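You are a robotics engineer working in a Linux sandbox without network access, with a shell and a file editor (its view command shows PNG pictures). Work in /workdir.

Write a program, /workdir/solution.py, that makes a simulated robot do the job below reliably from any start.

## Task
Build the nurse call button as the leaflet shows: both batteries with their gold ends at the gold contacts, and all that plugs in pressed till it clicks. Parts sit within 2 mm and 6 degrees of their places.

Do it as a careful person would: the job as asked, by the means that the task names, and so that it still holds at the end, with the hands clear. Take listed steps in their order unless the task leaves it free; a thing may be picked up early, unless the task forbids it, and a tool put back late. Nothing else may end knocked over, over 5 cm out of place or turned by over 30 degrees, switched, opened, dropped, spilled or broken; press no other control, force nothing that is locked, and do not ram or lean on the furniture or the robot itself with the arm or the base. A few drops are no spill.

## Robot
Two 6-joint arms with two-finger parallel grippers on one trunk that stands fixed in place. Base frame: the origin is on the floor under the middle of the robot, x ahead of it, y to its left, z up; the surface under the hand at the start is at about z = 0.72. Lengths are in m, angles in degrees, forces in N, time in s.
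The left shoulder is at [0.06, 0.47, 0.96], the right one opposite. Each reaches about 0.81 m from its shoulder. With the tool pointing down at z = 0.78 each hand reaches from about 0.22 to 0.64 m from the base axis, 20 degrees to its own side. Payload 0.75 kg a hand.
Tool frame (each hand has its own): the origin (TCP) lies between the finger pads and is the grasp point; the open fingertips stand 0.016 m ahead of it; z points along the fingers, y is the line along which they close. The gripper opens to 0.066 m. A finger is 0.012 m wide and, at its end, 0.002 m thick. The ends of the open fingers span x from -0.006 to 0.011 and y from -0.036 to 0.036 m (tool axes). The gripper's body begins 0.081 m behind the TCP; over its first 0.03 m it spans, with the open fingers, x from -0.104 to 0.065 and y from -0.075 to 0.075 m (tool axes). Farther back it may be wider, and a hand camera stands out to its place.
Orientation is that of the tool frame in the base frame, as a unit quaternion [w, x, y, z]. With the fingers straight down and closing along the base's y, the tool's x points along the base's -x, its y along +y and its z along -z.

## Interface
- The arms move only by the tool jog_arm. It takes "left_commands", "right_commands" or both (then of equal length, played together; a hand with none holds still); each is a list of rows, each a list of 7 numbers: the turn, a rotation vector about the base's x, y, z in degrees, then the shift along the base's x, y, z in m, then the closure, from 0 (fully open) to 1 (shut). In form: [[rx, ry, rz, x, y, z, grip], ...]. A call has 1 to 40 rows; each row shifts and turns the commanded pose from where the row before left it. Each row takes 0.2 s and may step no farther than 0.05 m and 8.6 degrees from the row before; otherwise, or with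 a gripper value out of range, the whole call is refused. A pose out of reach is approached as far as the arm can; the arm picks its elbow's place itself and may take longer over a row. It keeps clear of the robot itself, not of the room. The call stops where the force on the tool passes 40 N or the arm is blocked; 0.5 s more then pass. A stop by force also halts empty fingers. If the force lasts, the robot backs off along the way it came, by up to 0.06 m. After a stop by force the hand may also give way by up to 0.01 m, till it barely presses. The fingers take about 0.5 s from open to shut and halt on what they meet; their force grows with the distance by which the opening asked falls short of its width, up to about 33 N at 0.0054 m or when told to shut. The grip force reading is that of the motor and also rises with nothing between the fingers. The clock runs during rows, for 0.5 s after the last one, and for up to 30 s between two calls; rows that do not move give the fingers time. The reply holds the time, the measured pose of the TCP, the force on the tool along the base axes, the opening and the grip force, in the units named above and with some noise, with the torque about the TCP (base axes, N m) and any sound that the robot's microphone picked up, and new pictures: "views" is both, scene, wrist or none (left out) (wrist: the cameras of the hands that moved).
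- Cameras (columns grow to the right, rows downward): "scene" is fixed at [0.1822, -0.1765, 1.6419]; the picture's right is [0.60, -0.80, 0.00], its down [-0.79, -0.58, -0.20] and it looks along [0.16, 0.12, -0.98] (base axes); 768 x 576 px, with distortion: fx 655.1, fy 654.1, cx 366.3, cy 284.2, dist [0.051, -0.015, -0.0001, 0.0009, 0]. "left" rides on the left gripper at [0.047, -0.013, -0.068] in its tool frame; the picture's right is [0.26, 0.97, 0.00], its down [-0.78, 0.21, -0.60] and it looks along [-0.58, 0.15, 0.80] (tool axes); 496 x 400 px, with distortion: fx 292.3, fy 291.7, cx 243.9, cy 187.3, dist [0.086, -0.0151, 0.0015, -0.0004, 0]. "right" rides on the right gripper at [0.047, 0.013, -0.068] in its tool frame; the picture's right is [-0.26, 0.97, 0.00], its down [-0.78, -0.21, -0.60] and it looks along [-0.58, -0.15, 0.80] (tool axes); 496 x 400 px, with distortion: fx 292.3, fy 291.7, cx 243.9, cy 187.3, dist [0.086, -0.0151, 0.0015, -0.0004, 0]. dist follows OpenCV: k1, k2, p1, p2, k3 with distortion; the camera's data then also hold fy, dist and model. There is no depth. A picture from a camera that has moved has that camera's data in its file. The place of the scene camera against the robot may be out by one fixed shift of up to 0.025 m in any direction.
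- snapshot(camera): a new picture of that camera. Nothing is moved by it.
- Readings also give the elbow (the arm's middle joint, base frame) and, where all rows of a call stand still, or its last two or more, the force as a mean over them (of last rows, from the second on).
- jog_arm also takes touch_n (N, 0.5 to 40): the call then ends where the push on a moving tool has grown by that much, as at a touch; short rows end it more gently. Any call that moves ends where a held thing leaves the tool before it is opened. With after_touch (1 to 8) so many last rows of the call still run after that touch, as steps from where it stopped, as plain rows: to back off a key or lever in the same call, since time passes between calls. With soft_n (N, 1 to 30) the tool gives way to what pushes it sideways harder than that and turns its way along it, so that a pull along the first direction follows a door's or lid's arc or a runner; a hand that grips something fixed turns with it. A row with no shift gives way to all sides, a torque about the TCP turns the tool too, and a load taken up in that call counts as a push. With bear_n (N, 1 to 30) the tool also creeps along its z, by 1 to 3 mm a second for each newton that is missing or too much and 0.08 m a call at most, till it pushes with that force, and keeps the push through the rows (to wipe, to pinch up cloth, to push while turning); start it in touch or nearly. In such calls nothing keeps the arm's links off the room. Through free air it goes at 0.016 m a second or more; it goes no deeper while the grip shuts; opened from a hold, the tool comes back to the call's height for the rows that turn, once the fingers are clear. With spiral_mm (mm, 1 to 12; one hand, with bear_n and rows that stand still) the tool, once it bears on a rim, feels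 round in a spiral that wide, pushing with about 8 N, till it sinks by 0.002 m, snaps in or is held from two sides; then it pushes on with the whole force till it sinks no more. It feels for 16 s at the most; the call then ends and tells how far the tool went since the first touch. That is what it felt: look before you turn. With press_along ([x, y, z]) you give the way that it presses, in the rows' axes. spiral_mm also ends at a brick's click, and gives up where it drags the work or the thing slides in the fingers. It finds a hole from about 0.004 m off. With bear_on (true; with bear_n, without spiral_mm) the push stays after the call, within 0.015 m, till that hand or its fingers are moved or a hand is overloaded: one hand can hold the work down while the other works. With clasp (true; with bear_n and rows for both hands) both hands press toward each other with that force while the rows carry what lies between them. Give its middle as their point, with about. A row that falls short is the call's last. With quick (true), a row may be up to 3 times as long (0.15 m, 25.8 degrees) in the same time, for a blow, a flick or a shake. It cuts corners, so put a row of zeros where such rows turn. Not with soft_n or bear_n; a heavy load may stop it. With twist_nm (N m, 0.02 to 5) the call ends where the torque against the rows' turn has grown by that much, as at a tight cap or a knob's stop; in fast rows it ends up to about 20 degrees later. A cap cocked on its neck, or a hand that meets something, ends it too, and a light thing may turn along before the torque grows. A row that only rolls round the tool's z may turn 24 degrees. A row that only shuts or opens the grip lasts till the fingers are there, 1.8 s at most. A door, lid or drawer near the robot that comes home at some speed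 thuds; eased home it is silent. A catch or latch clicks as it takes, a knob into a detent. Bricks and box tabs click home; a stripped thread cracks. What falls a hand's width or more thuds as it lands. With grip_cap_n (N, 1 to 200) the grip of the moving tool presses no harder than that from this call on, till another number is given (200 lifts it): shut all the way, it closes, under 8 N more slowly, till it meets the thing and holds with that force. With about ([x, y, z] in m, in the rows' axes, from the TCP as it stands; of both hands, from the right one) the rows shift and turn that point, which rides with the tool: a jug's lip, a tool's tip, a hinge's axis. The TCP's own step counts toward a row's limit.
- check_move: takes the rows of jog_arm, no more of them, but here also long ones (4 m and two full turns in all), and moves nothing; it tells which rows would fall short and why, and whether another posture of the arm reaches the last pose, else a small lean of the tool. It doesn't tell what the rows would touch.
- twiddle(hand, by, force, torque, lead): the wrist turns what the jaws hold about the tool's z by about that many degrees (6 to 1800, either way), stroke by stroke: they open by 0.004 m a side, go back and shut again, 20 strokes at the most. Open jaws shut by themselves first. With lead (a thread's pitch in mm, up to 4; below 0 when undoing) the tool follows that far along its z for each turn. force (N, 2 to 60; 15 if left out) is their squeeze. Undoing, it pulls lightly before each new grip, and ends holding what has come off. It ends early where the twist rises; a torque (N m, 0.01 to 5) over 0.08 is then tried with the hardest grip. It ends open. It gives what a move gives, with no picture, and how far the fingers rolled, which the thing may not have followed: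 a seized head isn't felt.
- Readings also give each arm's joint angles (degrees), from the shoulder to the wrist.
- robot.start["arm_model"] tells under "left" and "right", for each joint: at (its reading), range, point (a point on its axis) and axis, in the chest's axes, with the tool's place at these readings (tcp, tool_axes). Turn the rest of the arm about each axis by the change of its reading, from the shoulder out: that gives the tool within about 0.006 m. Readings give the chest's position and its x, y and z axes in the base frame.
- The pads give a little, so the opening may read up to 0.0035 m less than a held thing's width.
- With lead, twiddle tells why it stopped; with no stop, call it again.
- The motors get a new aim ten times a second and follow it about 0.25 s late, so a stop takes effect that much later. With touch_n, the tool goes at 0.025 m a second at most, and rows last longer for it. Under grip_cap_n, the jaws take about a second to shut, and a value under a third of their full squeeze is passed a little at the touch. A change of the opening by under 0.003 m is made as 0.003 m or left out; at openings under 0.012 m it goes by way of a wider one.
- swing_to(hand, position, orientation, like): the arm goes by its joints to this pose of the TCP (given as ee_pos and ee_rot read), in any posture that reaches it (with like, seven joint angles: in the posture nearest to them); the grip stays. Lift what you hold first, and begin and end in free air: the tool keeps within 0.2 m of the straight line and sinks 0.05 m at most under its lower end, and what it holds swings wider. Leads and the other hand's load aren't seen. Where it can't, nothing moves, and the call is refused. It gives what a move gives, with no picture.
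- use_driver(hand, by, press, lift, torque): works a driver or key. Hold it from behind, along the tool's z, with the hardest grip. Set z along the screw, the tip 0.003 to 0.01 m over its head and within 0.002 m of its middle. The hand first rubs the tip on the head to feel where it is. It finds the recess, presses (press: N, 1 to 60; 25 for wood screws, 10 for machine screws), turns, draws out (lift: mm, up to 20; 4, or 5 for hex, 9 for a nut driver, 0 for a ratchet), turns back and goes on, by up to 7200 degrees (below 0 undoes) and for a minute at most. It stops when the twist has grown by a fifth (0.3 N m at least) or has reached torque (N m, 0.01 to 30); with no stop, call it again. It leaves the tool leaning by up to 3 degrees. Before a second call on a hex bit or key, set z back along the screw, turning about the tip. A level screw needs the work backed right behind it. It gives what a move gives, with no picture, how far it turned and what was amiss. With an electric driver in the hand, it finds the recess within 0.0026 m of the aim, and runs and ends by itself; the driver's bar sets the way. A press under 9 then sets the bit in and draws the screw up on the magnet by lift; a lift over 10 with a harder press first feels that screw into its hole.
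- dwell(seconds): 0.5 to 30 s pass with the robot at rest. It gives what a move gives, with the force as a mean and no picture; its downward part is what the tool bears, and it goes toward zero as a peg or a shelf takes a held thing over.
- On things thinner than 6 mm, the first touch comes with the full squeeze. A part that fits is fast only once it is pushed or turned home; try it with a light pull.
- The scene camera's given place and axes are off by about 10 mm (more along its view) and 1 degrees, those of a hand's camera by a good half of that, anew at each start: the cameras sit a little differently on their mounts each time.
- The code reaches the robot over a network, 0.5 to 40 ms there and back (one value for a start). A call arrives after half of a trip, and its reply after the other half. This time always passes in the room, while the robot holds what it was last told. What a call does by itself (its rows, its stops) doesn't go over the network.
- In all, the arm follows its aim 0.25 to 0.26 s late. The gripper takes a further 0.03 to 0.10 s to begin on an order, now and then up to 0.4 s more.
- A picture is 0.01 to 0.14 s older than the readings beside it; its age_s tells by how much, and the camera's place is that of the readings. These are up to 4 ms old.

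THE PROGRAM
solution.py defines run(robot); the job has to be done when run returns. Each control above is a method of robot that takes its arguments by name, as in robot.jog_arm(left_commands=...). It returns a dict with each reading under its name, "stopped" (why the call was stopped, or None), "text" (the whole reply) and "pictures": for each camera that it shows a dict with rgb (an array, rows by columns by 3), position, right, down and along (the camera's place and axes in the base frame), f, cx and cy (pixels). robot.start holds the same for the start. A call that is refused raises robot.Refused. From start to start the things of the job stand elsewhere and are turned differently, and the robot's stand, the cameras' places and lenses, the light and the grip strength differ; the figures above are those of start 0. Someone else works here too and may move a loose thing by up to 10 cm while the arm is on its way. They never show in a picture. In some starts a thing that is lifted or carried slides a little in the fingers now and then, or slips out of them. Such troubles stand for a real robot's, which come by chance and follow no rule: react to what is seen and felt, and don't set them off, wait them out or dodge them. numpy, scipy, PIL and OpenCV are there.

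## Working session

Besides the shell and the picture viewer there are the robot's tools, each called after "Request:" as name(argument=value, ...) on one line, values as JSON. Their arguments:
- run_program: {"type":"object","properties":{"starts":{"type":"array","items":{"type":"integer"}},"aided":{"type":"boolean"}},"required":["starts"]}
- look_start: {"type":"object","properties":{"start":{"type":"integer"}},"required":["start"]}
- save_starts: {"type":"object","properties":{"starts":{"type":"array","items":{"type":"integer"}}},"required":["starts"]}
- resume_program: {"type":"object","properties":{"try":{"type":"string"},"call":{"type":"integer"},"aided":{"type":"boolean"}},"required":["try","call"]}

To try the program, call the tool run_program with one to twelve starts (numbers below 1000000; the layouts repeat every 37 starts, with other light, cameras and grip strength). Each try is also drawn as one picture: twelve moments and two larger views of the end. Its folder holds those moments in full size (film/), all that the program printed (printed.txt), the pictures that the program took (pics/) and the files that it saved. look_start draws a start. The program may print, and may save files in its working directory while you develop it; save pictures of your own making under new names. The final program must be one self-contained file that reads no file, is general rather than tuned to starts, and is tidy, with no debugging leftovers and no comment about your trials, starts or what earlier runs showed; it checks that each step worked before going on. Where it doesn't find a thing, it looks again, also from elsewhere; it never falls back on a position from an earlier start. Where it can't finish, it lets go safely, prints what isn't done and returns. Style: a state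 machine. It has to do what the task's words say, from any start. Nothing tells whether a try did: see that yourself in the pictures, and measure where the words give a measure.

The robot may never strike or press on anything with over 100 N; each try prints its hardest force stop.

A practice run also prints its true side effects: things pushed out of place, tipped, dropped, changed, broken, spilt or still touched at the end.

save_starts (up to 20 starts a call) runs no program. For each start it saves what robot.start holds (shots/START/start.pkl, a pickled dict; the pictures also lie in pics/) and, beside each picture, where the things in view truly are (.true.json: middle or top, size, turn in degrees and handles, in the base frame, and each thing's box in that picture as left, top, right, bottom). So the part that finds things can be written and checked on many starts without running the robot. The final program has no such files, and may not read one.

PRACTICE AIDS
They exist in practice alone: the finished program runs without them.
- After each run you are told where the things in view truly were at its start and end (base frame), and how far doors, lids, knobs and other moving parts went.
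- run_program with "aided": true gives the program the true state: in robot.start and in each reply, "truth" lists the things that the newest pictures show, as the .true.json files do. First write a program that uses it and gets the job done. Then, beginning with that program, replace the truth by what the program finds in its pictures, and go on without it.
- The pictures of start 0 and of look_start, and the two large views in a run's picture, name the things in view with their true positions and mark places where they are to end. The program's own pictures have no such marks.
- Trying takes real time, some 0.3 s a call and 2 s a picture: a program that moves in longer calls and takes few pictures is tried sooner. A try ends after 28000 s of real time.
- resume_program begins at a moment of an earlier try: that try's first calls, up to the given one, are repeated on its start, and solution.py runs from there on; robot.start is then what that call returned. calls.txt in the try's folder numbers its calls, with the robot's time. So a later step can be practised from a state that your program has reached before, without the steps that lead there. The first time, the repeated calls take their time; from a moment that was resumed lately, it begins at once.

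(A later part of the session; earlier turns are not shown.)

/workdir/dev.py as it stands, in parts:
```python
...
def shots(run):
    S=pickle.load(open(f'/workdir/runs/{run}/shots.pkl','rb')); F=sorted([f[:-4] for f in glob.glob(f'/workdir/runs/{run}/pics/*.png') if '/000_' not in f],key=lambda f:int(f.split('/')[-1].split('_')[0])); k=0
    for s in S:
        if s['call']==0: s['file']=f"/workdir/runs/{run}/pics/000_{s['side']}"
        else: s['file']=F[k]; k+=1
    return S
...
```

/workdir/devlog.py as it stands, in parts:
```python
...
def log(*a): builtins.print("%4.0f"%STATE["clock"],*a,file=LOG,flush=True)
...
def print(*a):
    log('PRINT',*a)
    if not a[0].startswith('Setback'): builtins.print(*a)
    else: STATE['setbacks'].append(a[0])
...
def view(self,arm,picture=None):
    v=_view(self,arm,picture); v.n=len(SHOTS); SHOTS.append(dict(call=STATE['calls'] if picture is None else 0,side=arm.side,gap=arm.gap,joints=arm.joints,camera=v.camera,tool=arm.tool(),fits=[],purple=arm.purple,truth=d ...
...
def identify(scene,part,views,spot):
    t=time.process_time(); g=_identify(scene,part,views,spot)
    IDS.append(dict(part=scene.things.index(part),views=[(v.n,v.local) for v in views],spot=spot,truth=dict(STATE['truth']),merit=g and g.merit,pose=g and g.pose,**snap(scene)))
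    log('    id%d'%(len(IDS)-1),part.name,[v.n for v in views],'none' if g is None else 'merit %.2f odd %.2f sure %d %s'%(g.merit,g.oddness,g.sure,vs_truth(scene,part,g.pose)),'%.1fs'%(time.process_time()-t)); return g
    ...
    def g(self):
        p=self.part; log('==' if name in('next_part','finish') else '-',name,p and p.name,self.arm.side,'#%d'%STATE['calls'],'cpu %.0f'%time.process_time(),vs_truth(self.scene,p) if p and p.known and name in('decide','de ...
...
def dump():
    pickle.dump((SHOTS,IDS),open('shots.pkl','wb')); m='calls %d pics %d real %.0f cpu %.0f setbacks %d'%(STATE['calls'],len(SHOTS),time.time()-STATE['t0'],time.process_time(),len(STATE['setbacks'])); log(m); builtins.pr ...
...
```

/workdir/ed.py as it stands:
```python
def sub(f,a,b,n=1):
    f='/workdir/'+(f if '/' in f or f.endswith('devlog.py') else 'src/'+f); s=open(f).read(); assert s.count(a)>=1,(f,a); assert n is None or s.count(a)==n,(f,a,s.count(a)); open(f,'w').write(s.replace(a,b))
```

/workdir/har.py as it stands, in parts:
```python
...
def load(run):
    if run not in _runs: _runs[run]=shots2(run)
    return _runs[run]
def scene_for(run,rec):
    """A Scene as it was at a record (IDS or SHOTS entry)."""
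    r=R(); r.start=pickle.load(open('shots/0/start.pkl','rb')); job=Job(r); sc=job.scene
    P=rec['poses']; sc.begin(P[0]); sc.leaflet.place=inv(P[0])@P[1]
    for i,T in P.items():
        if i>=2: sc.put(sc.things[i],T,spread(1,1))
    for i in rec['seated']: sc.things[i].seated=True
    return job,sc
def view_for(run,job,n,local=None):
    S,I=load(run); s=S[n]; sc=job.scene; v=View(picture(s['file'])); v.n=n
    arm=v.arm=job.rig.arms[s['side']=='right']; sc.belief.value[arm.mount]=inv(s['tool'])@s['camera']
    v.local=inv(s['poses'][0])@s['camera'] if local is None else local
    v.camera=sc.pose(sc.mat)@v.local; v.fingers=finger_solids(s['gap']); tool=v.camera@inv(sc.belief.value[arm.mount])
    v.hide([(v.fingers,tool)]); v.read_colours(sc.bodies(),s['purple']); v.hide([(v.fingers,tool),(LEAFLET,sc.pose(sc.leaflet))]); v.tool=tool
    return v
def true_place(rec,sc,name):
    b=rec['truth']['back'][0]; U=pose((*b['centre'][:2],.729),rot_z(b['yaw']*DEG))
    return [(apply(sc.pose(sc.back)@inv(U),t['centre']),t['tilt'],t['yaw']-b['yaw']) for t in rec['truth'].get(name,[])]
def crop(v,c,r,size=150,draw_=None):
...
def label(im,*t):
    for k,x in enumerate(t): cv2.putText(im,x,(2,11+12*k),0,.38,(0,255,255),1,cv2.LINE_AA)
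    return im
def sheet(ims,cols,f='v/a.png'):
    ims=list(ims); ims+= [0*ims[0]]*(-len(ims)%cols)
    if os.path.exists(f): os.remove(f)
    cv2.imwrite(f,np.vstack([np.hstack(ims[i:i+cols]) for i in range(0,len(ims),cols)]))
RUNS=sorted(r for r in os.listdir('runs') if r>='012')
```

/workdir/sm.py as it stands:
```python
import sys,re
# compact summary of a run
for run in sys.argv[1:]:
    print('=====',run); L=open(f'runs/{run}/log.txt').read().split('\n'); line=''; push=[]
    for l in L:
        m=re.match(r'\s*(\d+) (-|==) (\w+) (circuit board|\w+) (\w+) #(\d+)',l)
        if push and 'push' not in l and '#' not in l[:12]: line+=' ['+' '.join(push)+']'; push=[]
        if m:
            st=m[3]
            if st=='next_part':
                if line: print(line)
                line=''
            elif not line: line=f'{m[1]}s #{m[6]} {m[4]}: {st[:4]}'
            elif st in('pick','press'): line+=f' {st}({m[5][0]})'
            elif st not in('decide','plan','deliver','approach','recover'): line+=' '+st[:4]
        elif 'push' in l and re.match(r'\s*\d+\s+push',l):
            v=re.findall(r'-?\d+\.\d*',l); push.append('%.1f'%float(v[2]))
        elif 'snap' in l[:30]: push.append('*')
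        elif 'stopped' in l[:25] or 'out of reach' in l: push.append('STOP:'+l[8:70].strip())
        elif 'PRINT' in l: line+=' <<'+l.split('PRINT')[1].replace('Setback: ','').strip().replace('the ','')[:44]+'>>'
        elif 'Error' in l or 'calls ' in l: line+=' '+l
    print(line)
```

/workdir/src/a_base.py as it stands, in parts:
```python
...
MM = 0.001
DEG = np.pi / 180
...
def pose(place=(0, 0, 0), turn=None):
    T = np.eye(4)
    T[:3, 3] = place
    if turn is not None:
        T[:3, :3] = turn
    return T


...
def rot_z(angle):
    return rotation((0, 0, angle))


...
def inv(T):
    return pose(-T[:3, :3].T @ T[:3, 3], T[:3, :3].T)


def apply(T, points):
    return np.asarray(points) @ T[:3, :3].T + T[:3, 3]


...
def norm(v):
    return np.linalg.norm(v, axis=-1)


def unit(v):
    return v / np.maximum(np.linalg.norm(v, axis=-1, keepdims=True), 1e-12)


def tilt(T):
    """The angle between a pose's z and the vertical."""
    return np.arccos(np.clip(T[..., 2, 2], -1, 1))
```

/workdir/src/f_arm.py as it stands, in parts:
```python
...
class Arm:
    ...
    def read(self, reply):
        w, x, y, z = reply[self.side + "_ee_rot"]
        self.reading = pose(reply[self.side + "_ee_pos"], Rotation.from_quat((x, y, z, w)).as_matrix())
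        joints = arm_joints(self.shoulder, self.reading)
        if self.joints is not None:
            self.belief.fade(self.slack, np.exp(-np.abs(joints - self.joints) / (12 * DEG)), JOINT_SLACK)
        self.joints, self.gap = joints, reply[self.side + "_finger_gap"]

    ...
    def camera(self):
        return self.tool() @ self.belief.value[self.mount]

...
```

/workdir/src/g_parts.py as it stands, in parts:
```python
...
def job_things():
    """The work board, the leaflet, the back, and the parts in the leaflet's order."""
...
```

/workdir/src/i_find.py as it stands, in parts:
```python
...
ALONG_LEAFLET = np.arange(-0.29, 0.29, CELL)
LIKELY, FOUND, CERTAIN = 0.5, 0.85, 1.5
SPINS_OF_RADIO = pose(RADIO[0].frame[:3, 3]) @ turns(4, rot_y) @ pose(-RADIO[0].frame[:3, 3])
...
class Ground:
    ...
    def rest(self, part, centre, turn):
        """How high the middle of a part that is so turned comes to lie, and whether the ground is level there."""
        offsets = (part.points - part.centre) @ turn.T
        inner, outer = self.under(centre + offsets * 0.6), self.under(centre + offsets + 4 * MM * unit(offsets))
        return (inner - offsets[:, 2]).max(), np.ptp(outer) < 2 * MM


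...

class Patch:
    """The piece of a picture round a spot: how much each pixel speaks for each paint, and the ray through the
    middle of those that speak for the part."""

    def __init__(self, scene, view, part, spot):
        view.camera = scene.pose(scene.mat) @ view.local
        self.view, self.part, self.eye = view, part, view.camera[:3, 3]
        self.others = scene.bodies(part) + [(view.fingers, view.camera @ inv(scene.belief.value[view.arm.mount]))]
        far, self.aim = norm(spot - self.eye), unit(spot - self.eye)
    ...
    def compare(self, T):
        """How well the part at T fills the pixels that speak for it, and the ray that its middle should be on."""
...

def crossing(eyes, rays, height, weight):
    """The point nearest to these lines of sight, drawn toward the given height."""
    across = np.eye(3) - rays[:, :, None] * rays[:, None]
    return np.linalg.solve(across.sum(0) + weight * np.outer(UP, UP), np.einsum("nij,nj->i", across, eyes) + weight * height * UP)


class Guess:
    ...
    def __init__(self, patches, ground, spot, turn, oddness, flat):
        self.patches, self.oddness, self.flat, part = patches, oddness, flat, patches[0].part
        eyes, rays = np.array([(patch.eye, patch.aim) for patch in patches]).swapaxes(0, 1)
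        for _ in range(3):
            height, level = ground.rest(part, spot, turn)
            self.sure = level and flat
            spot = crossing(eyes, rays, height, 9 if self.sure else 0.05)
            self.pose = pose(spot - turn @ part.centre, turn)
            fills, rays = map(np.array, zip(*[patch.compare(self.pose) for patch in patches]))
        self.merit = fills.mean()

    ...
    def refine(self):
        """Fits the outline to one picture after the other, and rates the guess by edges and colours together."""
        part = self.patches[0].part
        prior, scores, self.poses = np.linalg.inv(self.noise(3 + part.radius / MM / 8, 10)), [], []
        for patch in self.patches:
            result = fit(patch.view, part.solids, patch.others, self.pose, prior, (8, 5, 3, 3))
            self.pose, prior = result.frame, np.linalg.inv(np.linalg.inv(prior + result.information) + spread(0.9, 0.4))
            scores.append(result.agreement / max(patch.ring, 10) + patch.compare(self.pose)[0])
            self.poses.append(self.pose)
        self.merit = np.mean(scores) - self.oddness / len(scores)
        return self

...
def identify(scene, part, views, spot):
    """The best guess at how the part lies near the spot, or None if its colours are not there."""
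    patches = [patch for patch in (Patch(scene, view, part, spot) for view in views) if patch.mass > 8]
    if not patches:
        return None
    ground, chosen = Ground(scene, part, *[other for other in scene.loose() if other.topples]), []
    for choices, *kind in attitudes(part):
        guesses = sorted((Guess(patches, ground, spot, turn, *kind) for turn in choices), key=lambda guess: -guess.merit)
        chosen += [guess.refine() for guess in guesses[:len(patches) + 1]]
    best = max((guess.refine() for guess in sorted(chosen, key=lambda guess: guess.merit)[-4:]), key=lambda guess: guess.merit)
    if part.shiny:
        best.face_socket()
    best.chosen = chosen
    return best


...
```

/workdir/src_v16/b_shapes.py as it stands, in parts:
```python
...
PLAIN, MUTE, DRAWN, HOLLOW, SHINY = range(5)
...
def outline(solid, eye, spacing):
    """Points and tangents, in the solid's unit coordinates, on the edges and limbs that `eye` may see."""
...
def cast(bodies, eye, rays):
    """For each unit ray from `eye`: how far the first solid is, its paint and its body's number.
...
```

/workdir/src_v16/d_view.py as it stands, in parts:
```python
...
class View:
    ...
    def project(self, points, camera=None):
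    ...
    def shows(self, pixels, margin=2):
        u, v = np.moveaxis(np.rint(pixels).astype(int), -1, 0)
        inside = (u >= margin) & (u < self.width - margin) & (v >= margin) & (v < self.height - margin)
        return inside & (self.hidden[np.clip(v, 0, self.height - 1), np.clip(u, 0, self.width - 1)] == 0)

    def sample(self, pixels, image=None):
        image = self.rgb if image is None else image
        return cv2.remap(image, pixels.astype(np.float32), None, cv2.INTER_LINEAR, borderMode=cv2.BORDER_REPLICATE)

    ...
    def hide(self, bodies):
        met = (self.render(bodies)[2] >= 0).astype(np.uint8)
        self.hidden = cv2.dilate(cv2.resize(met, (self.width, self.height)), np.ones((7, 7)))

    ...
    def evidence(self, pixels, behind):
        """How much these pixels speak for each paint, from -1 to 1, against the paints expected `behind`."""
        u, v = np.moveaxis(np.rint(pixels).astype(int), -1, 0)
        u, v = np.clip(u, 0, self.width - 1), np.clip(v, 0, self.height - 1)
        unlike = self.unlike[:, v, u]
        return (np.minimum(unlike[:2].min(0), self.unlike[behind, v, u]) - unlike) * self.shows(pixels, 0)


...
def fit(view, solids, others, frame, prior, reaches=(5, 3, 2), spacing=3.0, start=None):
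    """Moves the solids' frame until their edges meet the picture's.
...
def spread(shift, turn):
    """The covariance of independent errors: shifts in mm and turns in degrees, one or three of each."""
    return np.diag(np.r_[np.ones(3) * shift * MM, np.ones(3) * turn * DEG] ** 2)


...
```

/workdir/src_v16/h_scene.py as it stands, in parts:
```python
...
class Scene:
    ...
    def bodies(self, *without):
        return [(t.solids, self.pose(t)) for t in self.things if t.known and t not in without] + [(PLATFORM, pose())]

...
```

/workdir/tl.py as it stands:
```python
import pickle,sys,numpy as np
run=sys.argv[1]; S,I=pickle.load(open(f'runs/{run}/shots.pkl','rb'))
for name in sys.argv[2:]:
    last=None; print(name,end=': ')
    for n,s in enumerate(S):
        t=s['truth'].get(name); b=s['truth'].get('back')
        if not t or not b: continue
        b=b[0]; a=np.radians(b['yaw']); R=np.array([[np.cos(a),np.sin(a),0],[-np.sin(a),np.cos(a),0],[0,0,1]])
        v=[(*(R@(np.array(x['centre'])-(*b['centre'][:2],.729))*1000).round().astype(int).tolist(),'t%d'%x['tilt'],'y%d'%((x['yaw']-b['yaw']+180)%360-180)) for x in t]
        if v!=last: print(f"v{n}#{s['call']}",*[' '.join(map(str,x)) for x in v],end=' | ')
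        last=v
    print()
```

View /workdir/v/a.png

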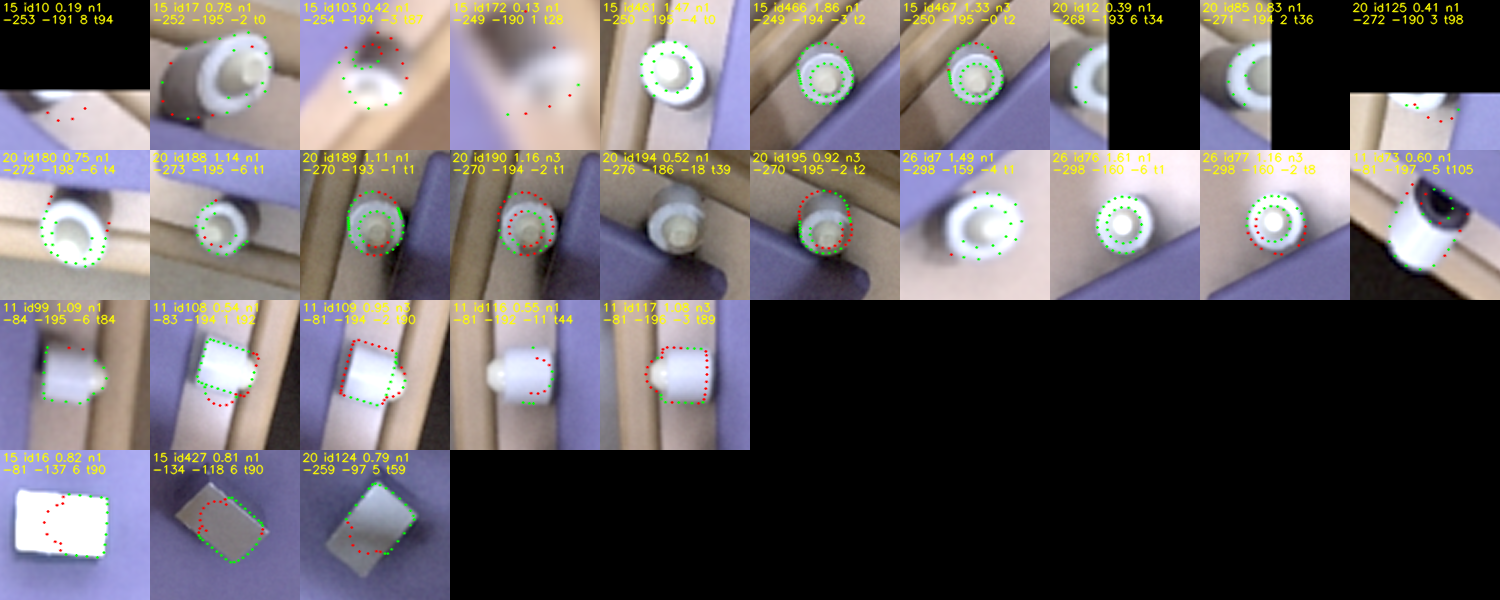

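```bash
cd /workdir && cat t10b.py | head -40; cat > t28.py <<'EOF'
from har import *
import multiprocessing as mp
# re-run identify on logged records: true ones (with errors) and false ones
NM=[t.name for t in job_things()]
def cases():
    out=[]; rng=np.random.default_rng(0)
    for run in [r for r in RUNS if r.startswith(('015','016')) and os.path.exists(f'runs/{r}/shots.pkl')]:
        S,I=load(run); per={}
        for k,r in enumerate(I):
            name=NM[r['part']]
            if r['merit'] is None or name not in r['truth'] or 'back' not in r['truth'] or 2 not in r['poses']: continue
            b=r['truth']['back'][0]; U=pose((*b['centre'][:2],.729),rot_z(b['yaw']*DEG)); M=r['poses'][2]@inv(U)
            t=min(r['truth'][name],key=lambda t:norm(apply(M,t['centre'])-r['spot'])); c=apply(M,t['centre']); d=norm((c-r['spot'])[:2]); rad=job_things()[r['part']].radius if 0 else RAD[r['part']]
            far=norm(apply(inv(r['poses'][0]),c)-r['views'][0][1][:3,3])
            if d<.008+.4*rad:
                odd=t['tilt']>5 and name!='battery' or c[2]<r['poses'][0][2,3]+.003
                kind=('odd' if odd else 'flat')+('3' if len(r['views'])>1 else 'N' if far<.175+rad else 'F')
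            elif d>.03+rad and r['merit']>.45: kind='false'
            else: continue
            per.setdefault((name,kind),[]).append((run,k,name,kind,c,t['tilt']))
        for (name,kind),L in per.items():
            n=5 if kind.startswith('odd') else 6 if kind=='false' else 1
            out+=[L[i] for i in sorted(rng.permutation(len(L))[:n])]
    return out
RAD=[t.radius for t in job_things()]
def work(c):
    run,k,name,kind,true,tl=c; r=load(run)[1][k]; job,sc=scene_for(run,r); p=sc.things[r['part']]
    V=[view_for(run,job,*v) for v in r['views']]; t=time.process_time(); g=identify(sc,p,V,r['spot']); t=time.process_time()-t
    if g is None: return c,None,None,None,t,None
    e=(apply(g.pose,p.centre)-true)/MM; a=tilt(g.pose)/DEG
    da=0 if name=='battery' else abs(a-tl) if name!='radio' or len(V)>1 else min(abs(a%90-tl%90),90-abs(a%90-tl%90))
    return c,g.merit,e,da,t,g.pose
if __name__=='__main__':
    if not os.path.exists('t28c.pkl'): pickle.dump(cases(),open('t28c.pkl','wb'))
    C=pickle.load(open('t28c.pkl','rb')); C=[c for c in C if len(sys.argv)<3 or c[2] in sys.argv[2:]]
    with mp.Pool(2) as P: R_=P.map(work,C,8)
    pickle.dump(R_,open(f't28_{sys.argv[1]}.pkl','wb'))
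    for name in dict.fromkeys(NM):
        line=[]
        for kind in ('flatF','flatN','flat3','oddF','oddN','odd3','false'):
            L=[r for r in R_ if r[0][2:4]==(name,kind)]
            if not L: continue
            m=np.array([-1 if r[1] is None else r[1] for r in L])
            if kind=='false': line.append('false n%d >.5:%d >.85:%d'%(len(L),(m>.5).sum(),(m>.85).sum())); continue
            ok=sum(r[1] is not None and norm(r[2][:2])<3.5 and abs(r[2][2])<4 and r[3]<12 for r in L)
            line.append('%s %d/%d m%.2f,%.2f'%(kind,ok,len(L),*np.percentile(m,(10,50))))
        if line: print(name[:7].ljust(7),' | '.join(line),'%.1fs'%np.mean([r[4] for r in R_ if r[0][2]==name]))
EOF
export OMP_NUM_THREADS=1 OPENBLAS_NUM_THREADS=1; time python t28.py old
```

```text
from har import *
from multiprocessing import Pool
def one(run):
    S,I=load(run); out=[]; V={}
    for k,r in enumerate(I):
        if r['pose'] is None: continue
        job,sc=scene_for(run,r); p=sc.things[r['part']]
        if p.name not in os.environ['P'].split(): continue
        vs=[]
        for n,local in r['views']:
            if n not in V: V[n]=view_for(run,job,n,local)
            vs.append(V[n])
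        g=identify(sc,p,vs,r['spot'])
        if g is None: continue
        rec=dict(r); rec['truth']={**S[-1]['truth'],**r['truth']}; tp=true_place(rec,sc,p.name); c=apply(g.pose,p.centre)
        if not tp or (p.name=='battery' and len(tp)<2): continue
        t=min(tp,key=lambda t:norm(t[0]-c))
        out.append((run,k,p.name,len(vs),g.merit,norm((t[0]-c)[:2])/MM,norm((t[0]-r['spot'])[:2])/MM,tilt(g.pose)/DEG,t[1],norm(c-vs[0].camera[:3,3])/MM,apply(inv(sc.pose(sc.mat)),c)/MM))
    return out
with Pool(2) as P: O=sum(P.map(one,[r for r in RUNS if r[:3] in sys.argv[1:]],1),[])
pickle.dump(O,open('t10b.pkl','wb'))
for name in sorted({o[2] for o in O}):
    for lab,f in (('far',lambda o:o[3]==1 and o[9]>200),('near',lambda o:o[3]==1 and o[9]<=200),('multi',lambda o:o[3]>1)):
        T=[o[4] for o in O if o[2]==name and f(o) and o[5]<10]; F=[o[4] for o in O if o[2]==name and f(o) and o[5]>25]
        print(f'{name[:7]:7} {lab:5} true {len(T):3}',np.percentile(T,(0,5,20,50)).round(2) if T else '',f'false {len(F):3}',np.percentile(F,(50,80,95,100)).round(2) if F else '')
circuit flatF 21/23 m1.82,2.01 | flatN 12/12 m1.73,1.94 | flat3 12/12 m1.69,1.89 | oddN 1/1 m1.61,1.61 | odd3 1/1 m1.84,1.84 0.7s
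buzzer  flatF 23/24 m1.39,1.67 | flatN 8/12 m1.09,1.42 | flat3 7/8 m1.09,1.17 | false n9 >.5:6 >.85:0 0.6s
lamp    flatF 7/14 m1.29,1.56 | flatN 9/10 m1.13,1.45 | flat3 3/3 m1.28,1.40 | oddF 5/17 m0.40,0.83 | oddN 18/21 m0.83,1.38 | odd3 24/24 m0.91,1.31 | false n37 >.5:21 >.85:0 0.7s
radio   flatF 11/12 m0.88,1.47 | flatN 8/9 m0.79,1.61 | flat3 12/12 m1.02,1.44 | oddF 7/16 m0.56,1.09 | oddN 14/20 m0.67,1.21 | odd3 24/26 m0.91,1.24 | false n105 >.5:57 >.85:17 0.5s
switch  flatF 23/24 m1.30,1.78 | flatN 11/12 m0.96,1.60 | flat3 1/1 m1.25,1.25 0.5s
battery flatF 20/24 m1.10,1.35 | flatN 5/5 m1.09,1.28 | flat3 1/1 m0.82,0.82 | oddF 0/1 m1.23,1.23 | oddN 1/1 m1.64,1.64 | odd3 1/2 m1.14,1.33 | false n9 >.5:7 >.85:1 0.3s
cover   flatF 1/5 m1.14,1.25 | flatN 20/21 m1.16,1.35 0.4s
lens    flatF 7/12 m1.93,2.16 | flatN 4/6 m1.70,1.85 | flat3 1/2 m1.83,1.87 | oddF 5/17 m0.93,1.52 | oddN 2/3 m0.87,1.56 | odd3 6/7 m1.24,1.50 0.9s
key     flatF 11/14 m2.08,2.38 | flatN 5/5 m2.08,2.37 | oddF 9/20 m1.47,1.87 | oddN 5/6 m1.10,1.78 | odd3 6/7 m1.70,1.85 0.9s
real	5m19.253s
user	9m51.255s
sys	0m1.927s
```

```bash
cd /workdir && cp -r src src_v17 && cat > e3.py <<'EOF'
f='src/i_find.py'
s=open(f).read()
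a=s.index('class Patch:'); b=s.index('def crossing(')
s=s[:a]+'''def doubled(x, y):
    """Directions with their angles doubled, which makes opposite ones the same."""
    return np.stack([x * x - y * y, 2 * x * y], -1)


class Patch:
    """The piece of a picture round a spot, seen square on: how much each pixel speaks for each of the part's paints,
    which way its edges run, and the ray through the middle of the pixels that speak for the part."""

    def __init__(self, scene, view, part, spot):
        view.camera = scene.pose(scene.mat) @ view.local
        self.view, self.part, self.eye = view, part, view.camera[:3, 3]
        self.others = scene.bodies(part) + [(view.fingers, view.camera @ inv(scene.belief.value[view.arm.mount]))]
        far, self.aim = norm(spot - self.eye), unit(spot - self.eye)
        self.pitch = (1.3 * part.radius + 14 * MM) / PATCH_HALF
        side = unit(np.cross(self.aim, view.camera[:3, 1])) * self.pitch / far
        self.axes = np.array([side, np.cross(self.aim, side), self.aim])
        self.rays = unit(PATCH_GRID @ self.axes).reshape(-1, 3)
        pixels = view.project(self.eye + self.rays)
        depth, behind, _ = cast(self.others, self.eye, self.rays)
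        self.free = view.shows(pixels, 0) & (depth > far - part.radius - 10 * MM)
        self.gain = np.maximum(view.evidence(pixels, behind), -0.3 if part.shiny else -1) * self.free
        likely = np.maximum(self.gain[part.paints].max(0) - 0.15, 0)
        for margin in (10, 8, 6, 4, 3, 3):
            weight = likely * (norm(self.rays - self.aim) < (part.radius + margin * MM) / far)
            self.aim = unit(weight @ self.rays + 1e-6 * self.aim)
        self.mass, self.ring = weight.sum(), 2 * np.pi * part.radius * view.focal[0] / far / 3
        scale = self.pitch / far * view.focal[0]
        logs = np.log(cv2.GaussianBlur(view.rgb, (0, 0), 0.5 * max(scale, 1)) + 12)
        logs = view.sample(pixels.reshape(*PATCH_GRID.shape[:2], 2), logs)
        edges = doubled(*np.gradient(logs, axis=(1, 0))).sum(2) / min(scale, 1) ** 2
        edges *= (self.free.reshape(edges.shape[:2]) / (norm(edges) + EDGE_LEVEL ** 2))[..., None]
        self.layers = np.c_[self.gain[part.paints].T, edges.reshape(-1, 2)].astype(np.float32).reshape(*edges.shape[:2], -1)

    def place(self, points):
        """Where points lie in the patch."""
        ways = (points - self.eye) @ np.linalg.inv(self.axes)
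        return ways[..., :2] / ways[..., 2:]

    def cover(self, T):
        """The pixels that the part at T covers, their paints, and the weight of each in a measure of filling."""
        paint = cast([(self.part.solids, T)], self.eye, self.rays)[1]
        covered = np.flatnonzero((paint >= 0) & self.free)
        return covered, paint[covered], 2 / (len(covered) + self.mass + 20)

    def fill(self, T):
        """How well the part at T fills the pixels that speak for it."""
        covered, paints, weight = self.cover(T)
        return self.gain[paints, covered].sum() * weight

    def match(self, T, reach):
        """Slides the part's picture at T by up to `reach`; returns the best score of filling and edges together,
        and the ray that the part's middle is then on."""
        covered, paints, weight = self.cover(T)
        template = np.zeros_like(self.layers)
        template.reshape(len(self.rays), -1)[covered, :-2] = (paints[:, None] == self.part.paints) * weight
        points, tangents = plain_outline(self.part.solids, T, self.eye, 1.5 * self.pitch)
        places = self.place(points)
        columns, rows = np.clip(np.rint(places).astype(int) + PATCH_HALF, 0, 2 * PATCH_HALF).T
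        np.add.at(template[..., -2:], (rows, columns), doubled(*unit(self.place(points + MM * tangents) - places).T)
                  * -EDGE_WEIGHT / (len(points) + 2 * np.pi * self.part.radius / self.pitch / 1.5))
        n = int(reach / self.pitch) + 1
        scores = cv2.matchTemplate(np.pad(self.layers, ((n, n), (n, n), (0, 0))), template, cv2.TM_CCORR)
        _, score, _, shift = cv2.minMaxLoc(scores)
        return score, unit(np.r_[self.place(apply(T, self.part.centre)) + shift - n, 1] @ self.axes)


def plain_outline(solids, T, eye, spacing):
    """Points and tangents on those edges of a part at T that the part itself does not hide."""
    found = []
    for solid in (solid for solid in solids if solid.style in (PLAIN, SHINY, HOLLOW)):
        frame, (points, tangents) = T @ solid.frame, outline(solid, apply(inv(T), eye), spacing)
        found.append(np.c_[apply(frame, points * solid.half), unit(tangents * solid.half) @ frame[:3, :3].T])
    points, tangents = np.hsplit(np.vstack(found), 2)
    seen = cast([(solids, T)], eye, unit(points - eye))[0] > norm(points - eye) - 2 * MM
    return points[seen], tangents[seen]


'''+s[b:]
s=s.replace('''        for _ in range(3):
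            height, level = ground.rest(part, spot, turn)''','''        for reach in (None, 0.5 * part.radius + 5 * MM, 1.2 * MM):
            height, level = ground.rest(part, spot, turn)''')
s=s.replace('''            fills, rays = map(np.array, zip(*[patch.compare(self.pose) for patch in patches]))
        self.merit = fills.mean()''','''            if reach:
                scores, rays = map(np.array, zip(*[patch.match(self.pose, reach) for patch in patches]))
        self.merit = scores.mean()''')
s=s.replace('patch.compare(self.pose)[0])','patch.fill(self.pose))')
s=s.replace('patch.mass > 8]','patch.mass > 16]')
s=s.replace('''LIKELY, FOUND''','''PATCH_HALF, EDGE_LEVEL, EDGE_WEIGHT = 32, 0.08, 3.0
PATCH_GRID = np.stack(np.meshgrid(*[np.arange(-PATCH_HALF, PATCH_HALF + 1.0)] * 2, [1]), -1)[:, :, 0]
LIKELY, FOUND''',1)
open(f,'w').write(s)
EOF
python e3.py; export OMP_NUM_THREADS=1 OPENBLAS_NUM_THREADS=1; time python t28.py a radio lamp
```

```text
lamp    flatF 7/14 m1.38,1.57 | flatN 9/10 m1.15,1.47 | flat3 3/3 m1.40,1.44 | oddF 3/17 m0.29,0.89 | oddN 18/21 m0.85,1.38 | odd3 24/24 m0.90,1.31 | false n37 >.5:21 >.85:1 1.5s
radio   flatF 12/12 m0.93,1.47 | flatN 8/9 m0.86,1.59 | flat3 12/12 m1.01,1.36 | oddF 7/16 m0.78,1.13 | oddN 18/20 m0.82,1.25 | odd3 25/26 m0.92,1.24 | false n105 >.5:72 >.85:17 1.0s
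real	4m18.283s
user	8m23.274s
sys	0m1.207s
```

```bash
cd /workdir && cat > t29.py <<'EOF'
from har import *
R_=pickle.load(open(f't28_{sys.argv[1]}.pkl','rb')); ims=[]
for c,m,e,da,t,T in R_:
    run,k,name,kind,true,tl=c
    if name not in sys.argv[3:] or not any(x in kind for x in sys.argv[2].split(',')) or T is None: continue
    if (m>.85) if kind=='false' else not(norm(e[:2])<3.5 and abs(e[2])<4 and da<12) or m<.85:
        r=load(run)[1][k]; job,sc=scene_for(run,r); p=sc.things[r['part']]; v=view_for(run,job,*r['views'][-1])
        ims.append(label(crop(v,apply(T,p.centre),p.radius*1.2+.008,150,((p.solids,T),sc.bodies(p))),f'{run[9:]} id{k} {kind} {m:.2f}','%.0f %.0f %.0f t%.0f/%.0f'%(*e,tilt(T)/DEG,tl)))
print(len(ims)); sheet(ims[:60],10)
EOF
python t29.py a flat,odd,false radio lamp
```

```text
66
```

View /workdir/v/a.png

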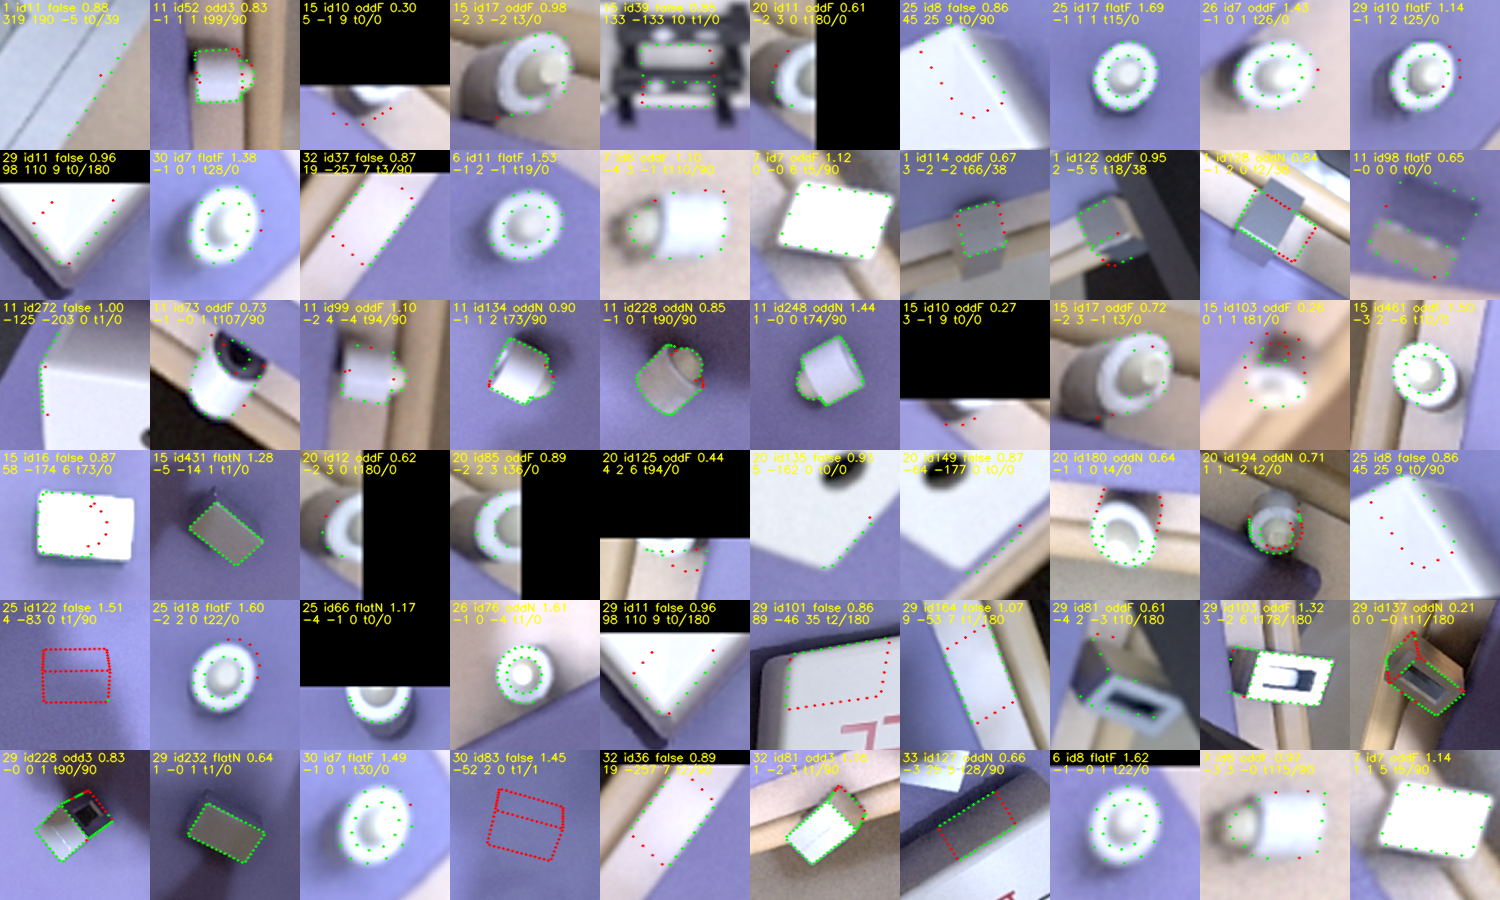

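```bash
cd /workdir && cat > t30.py <<'EOF'
from har import *
import multiprocessing as mp
R_=pickle.load(open(f't28_{sys.argv[1]}.pkl','rb'))
def work(x):
    c,m,e,da,t,T=x; run,k,name,kind,true,tl=c; r=load(run)[1][k]; job,sc=scene_for(run,r); p=sc.things[r['part']]; o=[]
    for v in r['views']:
        v=view_for(run,job,*v); P=Patch(sc,v,p,r['spot']); f=fit(v,p.solids,P.others,T,np.linalg.inv(spread(1,.5)),(3,3))
        o.append((f.agreement/max(P.ring,10),P.fill(f.frame),f.found/P.ring,f.expected/P.ring,P.match(f.frame,1e-4)[0]-P.fill(f.frame)))
    return name,kind,len(o),run,k,*np.mean(o,0)
with mp.Pool(2) as P: O=P.map(work,[x for x in R_ if x[5] is not None and (x[0][3]=='false' and x[1]>.5 or x[0][3]!='false' and norm(x[2])<6)],8)
pickle.dump(O,open('t30.pkl','wb'))
for name in ('radio','lamp'):
    for kind in ('flat','odd','false'):
        A=np.array([o[5:] for o in O if o[0]==name and o[1].startswith(kind)])
        print(name,kind,len(A),*[n+str(np.percentile(A[:,i],(5,20,50,80,95)).round(2)) for i,n in enumerate(('edge','fill','found','exp','coarse'))])
EOF
export OMP_NUM_THREADS=1 OPENBLAS_NUM_THREADS=1; time python t30.py a
```

```text
radio flat 32 edge[0.62 0.7  0.73 0.86 0.95] fill[0.04 0.38 0.57 0.84 0.95] found[0.71 0.72 0.87 1.03 1.12] exp[0.72 0.72 1.05 1.12 1.26] coarse[1.   1.07 1.12 1.16 1.19]
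radio odd 56 edge[0.3  0.61 0.67 0.82 0.96] fill[0.14 0.45 0.53 0.68 0.81] found[0.58 0.69 0.83 0.99 1.09] exp[0.66 0.73 0.98 1.12 1.17] coarse[0.77 0.94 1.04 1.14 1.17]
radio false 72 edge[0.   0.13 0.23 0.48 0.72] fill[0.02 0.22 0.53 0.67 0.75] found[0.23 0.28 0.41 0.82 1.  ] exp[0.31 0.44 0.72 1.15 1.36] coarse[0.22 0.37 0.5  0.71 1.03]
lamp flat 27 edge[0.33 0.54 0.7  0.96 1.09] fill[0.76 0.83 0.88 0.94 0.95] found[0.84 0.91 1.04 1.15 1.18] exp[0.9  1.06 1.16 1.27 1.38] coarse[0.96 1.23 1.37 1.63 1.67]
lamp odd 58 edge[0.   0.32 0.53 0.67 0.86] fill[0.48 0.69 0.85 0.92 0.95] found[0.52 0.73 0.93 1.01 1.1 ] exp[0.68 0.91 1.13 1.27 1.4 ] coarse[0.76 0.97 1.19 1.3  1.38]
lamp false 21 edge[-0.04  0.03  0.19  0.33  0.41] fill[0.55 0.62 0.66 0.73 0.79] found[0.26 0.29 0.64 0.71 0.75] exp[0.37 0.83 1.07 1.12 1.15] coarse[0.22 0.54 0.81 0.9  1.02]
real	0m55.863s
user	1m47.430s
sys	0m2.083s
```

```bash
cd /workdir && cat > e4.py <<'EOF'
from ed import sub
f='src/i_find.py'
s=open(f).read()
a=s.index('    def cover(self, T):'); b=s.index('        points, tangents = plain_outline')
s=s[:a]+'''    def match(self, T, reach=0.0):
        """Slides the part's picture at T by up to `reach`; returns the best score for filling the pixels that speak
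        for it and for lying along edges, and the ray that the part's middle is then on."""
        paint = cast([(self.part.solids, T)], self.eye, self.rays)[1]
        covered, template = (paint >= 0) & self.free, np.zeros_like(self.layers)
        filling = (paint[covered, None] == self.part.paints) * 2 / (covered.sum() + self.mass + 20)
        template.reshape(len(paint), -1)[covered, :-2] = filling
'''+s[b:]
open(f,'w').write(s)
sub(f,'scores.append(result.agreement / max(patch.ring, 10) + patch.fill(self.pose))','scores.append(0.6 * (result.agreement / max(patch.ring, 10) + patch.match(self.pose)[0]) - 0.2)')
EOF
python e4.py; export OMP_NUM_THREADS=1 OPENBLAS_NUM_THREADS=1; time python t28.py b
```

```text
circuit flatF 21/23 m1.52,1.65 | flatN 12/12 m1.55,1.67 | flat3 12/12 m1.51,1.61 | oddN 1/1 m1.46,1.46 | odd3 1/1 m1.59,1.59 1.1s
buzzer  flatF 23/24 m1.44,1.70 | flatN 7/12 m1.18,1.40 | flat3 7/8 m1.24,1.30 | false n9 >.5:1 >.85:0 1.2s
lamp    flatF 7/14 m1.40,1.56 | flatN 9/10 m1.13,1.36 | flat3 3/3 m1.33,1.45 | oddF 3/17 m0.21,0.78 | oddN 20/21 m0.87,1.36 | odd3 24/24 m1.04,1.32 | false n37 >.5:17 >.85:0 1.5s
radio   flatF 12/12 m1.03,1.39 | flatN 8/9 m0.79,1.41 | flat3 12/12 m1.08,1.28 | oddF 6/16 m0.62,1.16 | oddN 18/20 m0.71,1.21 | odd3 25/26 m0.96,1.17 | false n105 >.5:47 >.85:8 1.0s
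switch  flatF 23/24 m1.13,1.64 | flatN 11/12 m1.18,1.56 | flat3 1/1 m1.33,1.33 1.2s
battery flatF 20/24 m1.01,1.20 | flatN 5/5 m0.88,1.18 | flat3 1/1 m0.87,0.87 | oddF 0/1 m1.22,1.22 | oddN 1/1 m1.48,1.48 | odd3 1/2 m1.13,1.27 | false n9 >.5:0 >.85:0 0.6s
cover   flatF 2/5 m1.16,1.30 | flatN 19/21 m0.97,1.25 0.7s
lens    flatF 7/12 m1.92,2.11 | flatN 5/6 m1.84,1.99 | flat3 2/2 m1.83,1.88 | oddF 4/17 m0.75,1.50 | oddN 2/3 m0.94,1.31 | odd3 6/7 m1.21,1.36 1.7s
key     flatF 10/14 m2.12,2.35 | flatN 5/5 m2.17,2.36 | oddF 7/20 m1.23,1.89 | oddN 5/6 m0.92,1.91 | odd3 6/7 m1.87,1.94 1.7s
real	8m0.366s
user	15m44.559s
sys	0m1.734s
```

```bash
cd /workdir && python t29.py b N,3 buzzer lens key switch battery cover radio lamp
```

```text
30
```

View /workdir/v/a.png

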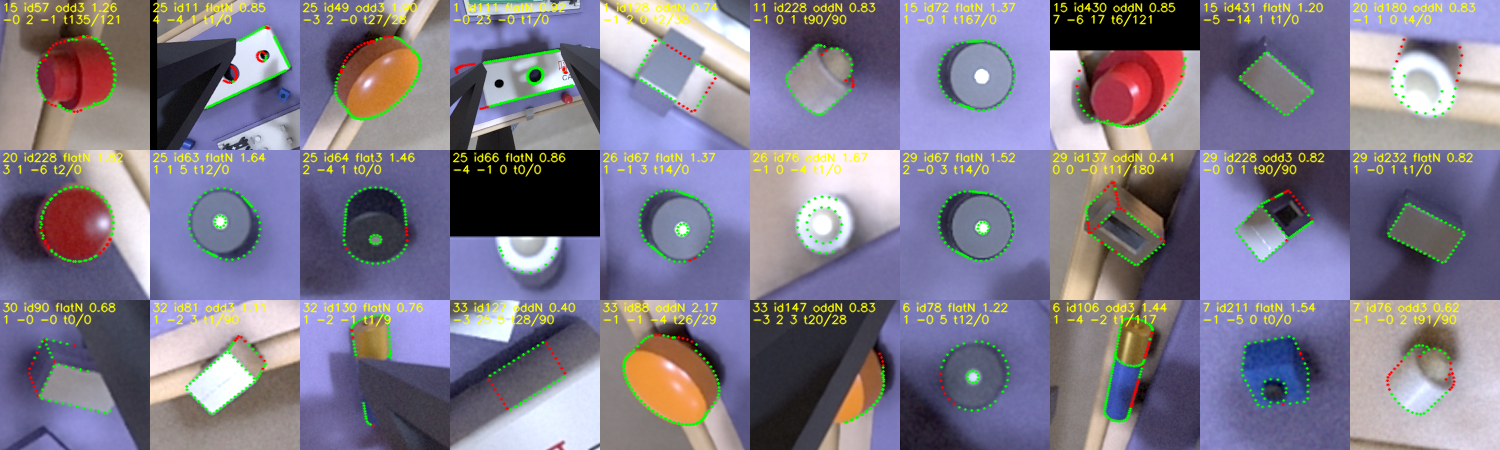

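```bash
cd /workdir && cat > t31.py <<'EOF'
from har import *
# re-run identify on given records: run id id ...
run=sys.argv[1]; S,I=load(run); ims=[]
for k in map(int,sys.argv[2:]):
    r=I[k]; job,sc=scene_for(run,r); p=sc.things[r['part']]; V=[view_for(run,job,*v) for v in r['views']]; g=identify(sc,p,V,r['spot']); tp=true_place(r,sc,p.name)[0]
    print(k,len(V),'%.2f'%g.merit,'err',(apply(g.pose,p.centre)-tp[0])/MM,'tilt %.0f/%.0f'%(tilt(g.pose)/DEG,tp[1]),' '.join('%.2f/t%d'%(c.merit,tilt(c.pose)/DEG) for c in sorted(g.chosen,key=lambda c:-c.merit)[:6]))
    for v,T in zip(V,g.poses): ims.append(label(crop(v,apply(g.pose,p.centre),p.radius*1.2+.012,220,((p.solids,T),sc.bodies(p))),f'id{k} {g.merit:.2f}'))
sheet(ims,7)
EOF
python t31.py 016_start1 114 122 128 129 154; python tl.py 016_start1 radio | cut -c1-200
```

```text
114 1 0.39 err [ 2.74 -1.65 -1.89] tilt 66/38 0.39/t65 0.39/t71 0.38/t46 0.38/t3 0.29/t3 0.27/t29
122 1 0.62 err [ 2.47 -5.41  4.71] tilt 18/38 0.62/t17 0.51/t7 0.43/t45 0.36/t32 0.34/t97 0.34/t58
128 1 0.74 err [-0.64  2.2   0.22] tilt 2/38 0.74/t1 0.62/t4 0.62/t48 0.51/t90 0.47/t57 0.47/t89
129 3 1.17 err [-0.33 -0.64  0.85] tilt 37/38 1.17/t36 1.17/t36 1.05/t39 0.32/t50 0.24/t71 0.22/t4
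154 1 0.93 err [-0.12 -0.25 -0.58] tilt 36/38 0.93/t36 0.58/t9 0.41/t7 0.32/t53 0.19/t89 0.17/t89
radio: v2#8 -25 -192 2 t39 y-180 | v21#79 -25 -191 2 t39 y-180 | v25#97 -25 -192 2 t39 y-180 | v30#129 -25 -193 2 t38 y-180 | v41#182 -26 -191 2 t38 y-180 | v55#239 -25 -191 2 t38 y-180 | v58#260 -25 
```

View /workdir/v/a.png

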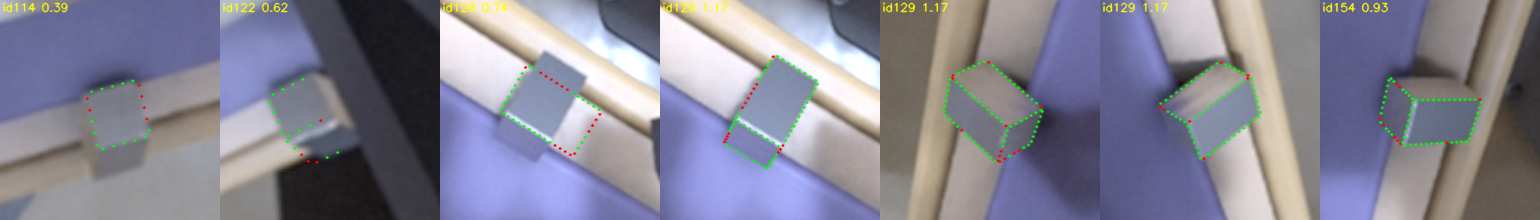

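```bash
cd /workdir && python sm.py 016_start6 016_start26 016_start29 016_start33 016_start1 016_start15 016_start11| cut -c1-420 | grep -v ": insp$" | grep -v "exam pick(.) inse \[[^]]*\] chec$" | awk '{k=$3 $4 $5 $6 $7 $8; if(k!=p)print; p=k}' | head -90
```

```text
0s #0 None: get_ find surv
56s #19 circuit board: exam pick(l) inse <<circuit board cannot be lined up with its pl>> inse [-0.8 -1.5 -1.7] chec
135s #67 buzzer: exam <<no hand can take buzzer as it lies.>>
580s #323 radio: insp pick(l) stra chec
856s #492 None: fini <<The call button is built.>>  864 calls 493 pics 119 real 1262 cpu 119 setbacks 2
===== 016_start26
0s #0 None: get_ find surv
203s #96 lamp: exam pick(l) set_ [-1.1 -3.3] exam pick(l) inse [0.8 -3.2 -9.1 -9.3 -9.4 -9.2] chec press(l) [5.0 3.7 3.1 2.5 2.2 2.1 1.9 1.8 1.9 STOP:#182 stopped in row 3 (left hand): the held thing left the too] <<part slipped out of left hand.>>
793s #393 switch: exam pick(l) <<there is no place to set switch down.>> <<there is no place to set switch down.>> <<there is no place to set switch down.>> <<there is no place to set switch down.>> <<there is no place to set switch down.>> <<there is no place to set switch down.>> <<there is no place to set switch down.>> <<there is no place to set switch down.>> <<there is no place to set switch down.>> <<there is 
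===== 016_start29
0s #0 None: get_ find surv
60s #19 circuit board: exam pick(l) inse [6.3 6.5 6.5] inse [-0.1 -0.5 -0.4] chec
258s #153 radio: sear exam <<radio is not where it was.>>
305s #169 radio: exam <<no hand can take radio as it lies.>>
426s #202 radio: exam <<radio is not where it was.>>
442s #206 radio: exam <<no hand can take radio as it lies.>>
469s #214 radio: exam <<radio is not where it was.>>
490s #221 radio: sear exam <<radio is not where it was.>>
538s #236 radio: exam <<radio is not where it was.>>
545s #239 radio: exam pick(l) set_ [2.3 2.4] exam pick(l) set_ [0.9 0.9] exam pick(l) set_ [0.6 0.4] exam pick(l) set_ [1.2 1.2] exam pick(l) set_ [1.5 1.5] exam pick(l) set_ [1.9 1.9] exam pick(l) set_ [1.6 1.4] exam pick(l) set_ [2.5 2.7] exam <<radio is not where it was.>> fini <<Not done: radio, switch, battery, battery, c>> 1023 calls 470 pics 126 real 1409 cpu 216 setbacks 14
===== 016_start33
0s #0 None: get_ find surv
56s #19 circuit board: exam pick(l) set_ [1.2 1.2] exam pick(r) inse [4.8 4.9 4.5] inse [2.2 2.2 2.2] chec
349s #173 radio: exam pick(r) <<fingers do not get round radio.>>
395s #194 radio: exam pick(l) set_ [0.3 0.2] exam pick(l) <<there is no place to set radio down.>> <<there is no place to set radio down.>> <<there is no place to set radio down.>> set_ [0.3 0.2] exam pick(l) set_ [-0.5 -1.5] exam pick(l) set_ [1.0 -1.9] exam pick(r) set_ [0.8 0.8] exam pick(r) set_ [2.3 2.3] exam pick(r) set_ [0.7 0.7] exam pick(r) set_ [STOP:#423 stopped in row 5 (right hand): the force on the tool
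977s #448 radio: exam pick(r) set_ [7.1 7.5] exam pick(l) set_ [0.2 0.3] exam pick(r) inse [2.8 2.7 2.6 2.4 2.5] inse [2.5 2.6 2.5 2.5 2.5] inse [2.3 1.8 0.4 * -2.9 -2.9] chec
1356s #683 circuit board: insp pick(r) inse [0.7 0.4 0.3] chec
1594s #860 None: fini <<The call button is built.>> 1600 calls 861 pics 196 real 2146 cpu 342 setbacks 5
===== 016_start1
0s #0 None: get_ find surv
54s #19 circuit board: exam pick(l) set_ [0.2 -0.0] exam pick(r) inse [-0.0 -0.2 -0.5] chec pick(r) inse [6.5 6.7 6.6] inse [-0.1 -0.1 0.0] chec
265s #133 buzzer: exam pick(r) inse <<buzzer cannot be lined up with its place.>> inse [-1.9 -1.8 -2.8 -4.1 * -7.1 -7.0] chec
326s #182 lamp: exam pick(l) set_ [0.2 -2.3] exam pick(r) inse <<lamp cannot be lined up with its place.>> inse [1.1 -0.5 -1.2 * -3.6 -3.3] chec
456s #260 radio: exam <<radio is not where it was.>>
471s #263 radio: sear exam <<radio is not where it was.>>
647s #320 radio: sear <<radio is nowhere to be seen.>>
672s #336 radio: sear exam <<radio is not where it was.>>
===== 016_start15
0s #0 None: get_ find surv
188s #96 lamp: sear <<lamp is nowhere to be seen.>>
253s #114 lamp: sear exam <<lamp is not where it was.>>
635s #215 lamp: sear exam pick(l) inse [-2.3 -4.9 -4.9 -5.7 -7.5 -7.4] chec press(l) [-2.1 -11.5 -11.9 -12.1 -12.2 -12.3 -12.4 -12.4 -11.5] chec press(l) [-1.5 -11.4 -11.9 -12.0 -12.1 -12.2 -12.3 STOP:#299 stopped in row 4 (left hand): the force on the tool passe -11.2] chec insp press(l) [-2.2 -11.5 -11.7 -11.8 -11.9 -12.1 -12.1 STOP:#323 stopped in row 4 (left hand): the force on the tool passe -11.2] chec insp pic
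828s #338 lamp: exam <<lamp is not where it was.>>
835s #341 lamp: exam pick(l) <<there is no place to set lamp down.>> fini <<there is no place to set lamp down.>> <<there is no place to set lamp down.>> <<there is no place to set lamp down.>> <<Not done: lamp, radio, switch, battery, batt>>  901 calls 364 pics 113 real 1385 cpu 275 setbacks 18
===== 016_start11
0s #0 None: get_ find surv
213s #97 lamp: sear exam <<no hand can take lamp as it lies.>>
283s #116 lamp: exam pick(l) set_ [2.2 1.5] exam pick(l) set_ [1.2 1.2] exam pick(l) set_ [0.6 0.5] exam pick(l) set_ [0.6 0.6] exam pick(l) set_ [0.8 0.8] exam pick(l) set_ [0.7 0.5] exam pick(l) set_ [-0.5 -1.9] exam pick(l) set_ [0.5 0.6] exam pick(l) set_ [0.8 0.8] exam pick(l) set_ [0.1 0.1] exam pick(l) set_ [0.6 0.7] exam pick(l) set_ [0.2 0.2] exam pick(l) <<fingers do not get round lamp.>>
972s #482 lamp: exam pick(l) set_ [-0.2 -0.3] exam pick(l) set_ [0.5 0.6] exam pick(l) set_ [-0.7 -0.7] exam pick(l) set_ [1.0 0.9] exam pick(l) set_ [0.5 0.2] exam pick(l) set_ [1.7 1.5] exam pick(l) set_ [0.6 0.6] exam pick(l) set_ [0.2 0.1] exam pick(l) set_ [0.4 0.3] exam pick(l) set_ [1.8 1.8] exam pick(l) <<fingers do not get round lamp.>> fini <<Not done: lamp, radio, switch, battery, batt>> 1542 calls 787 pic
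```

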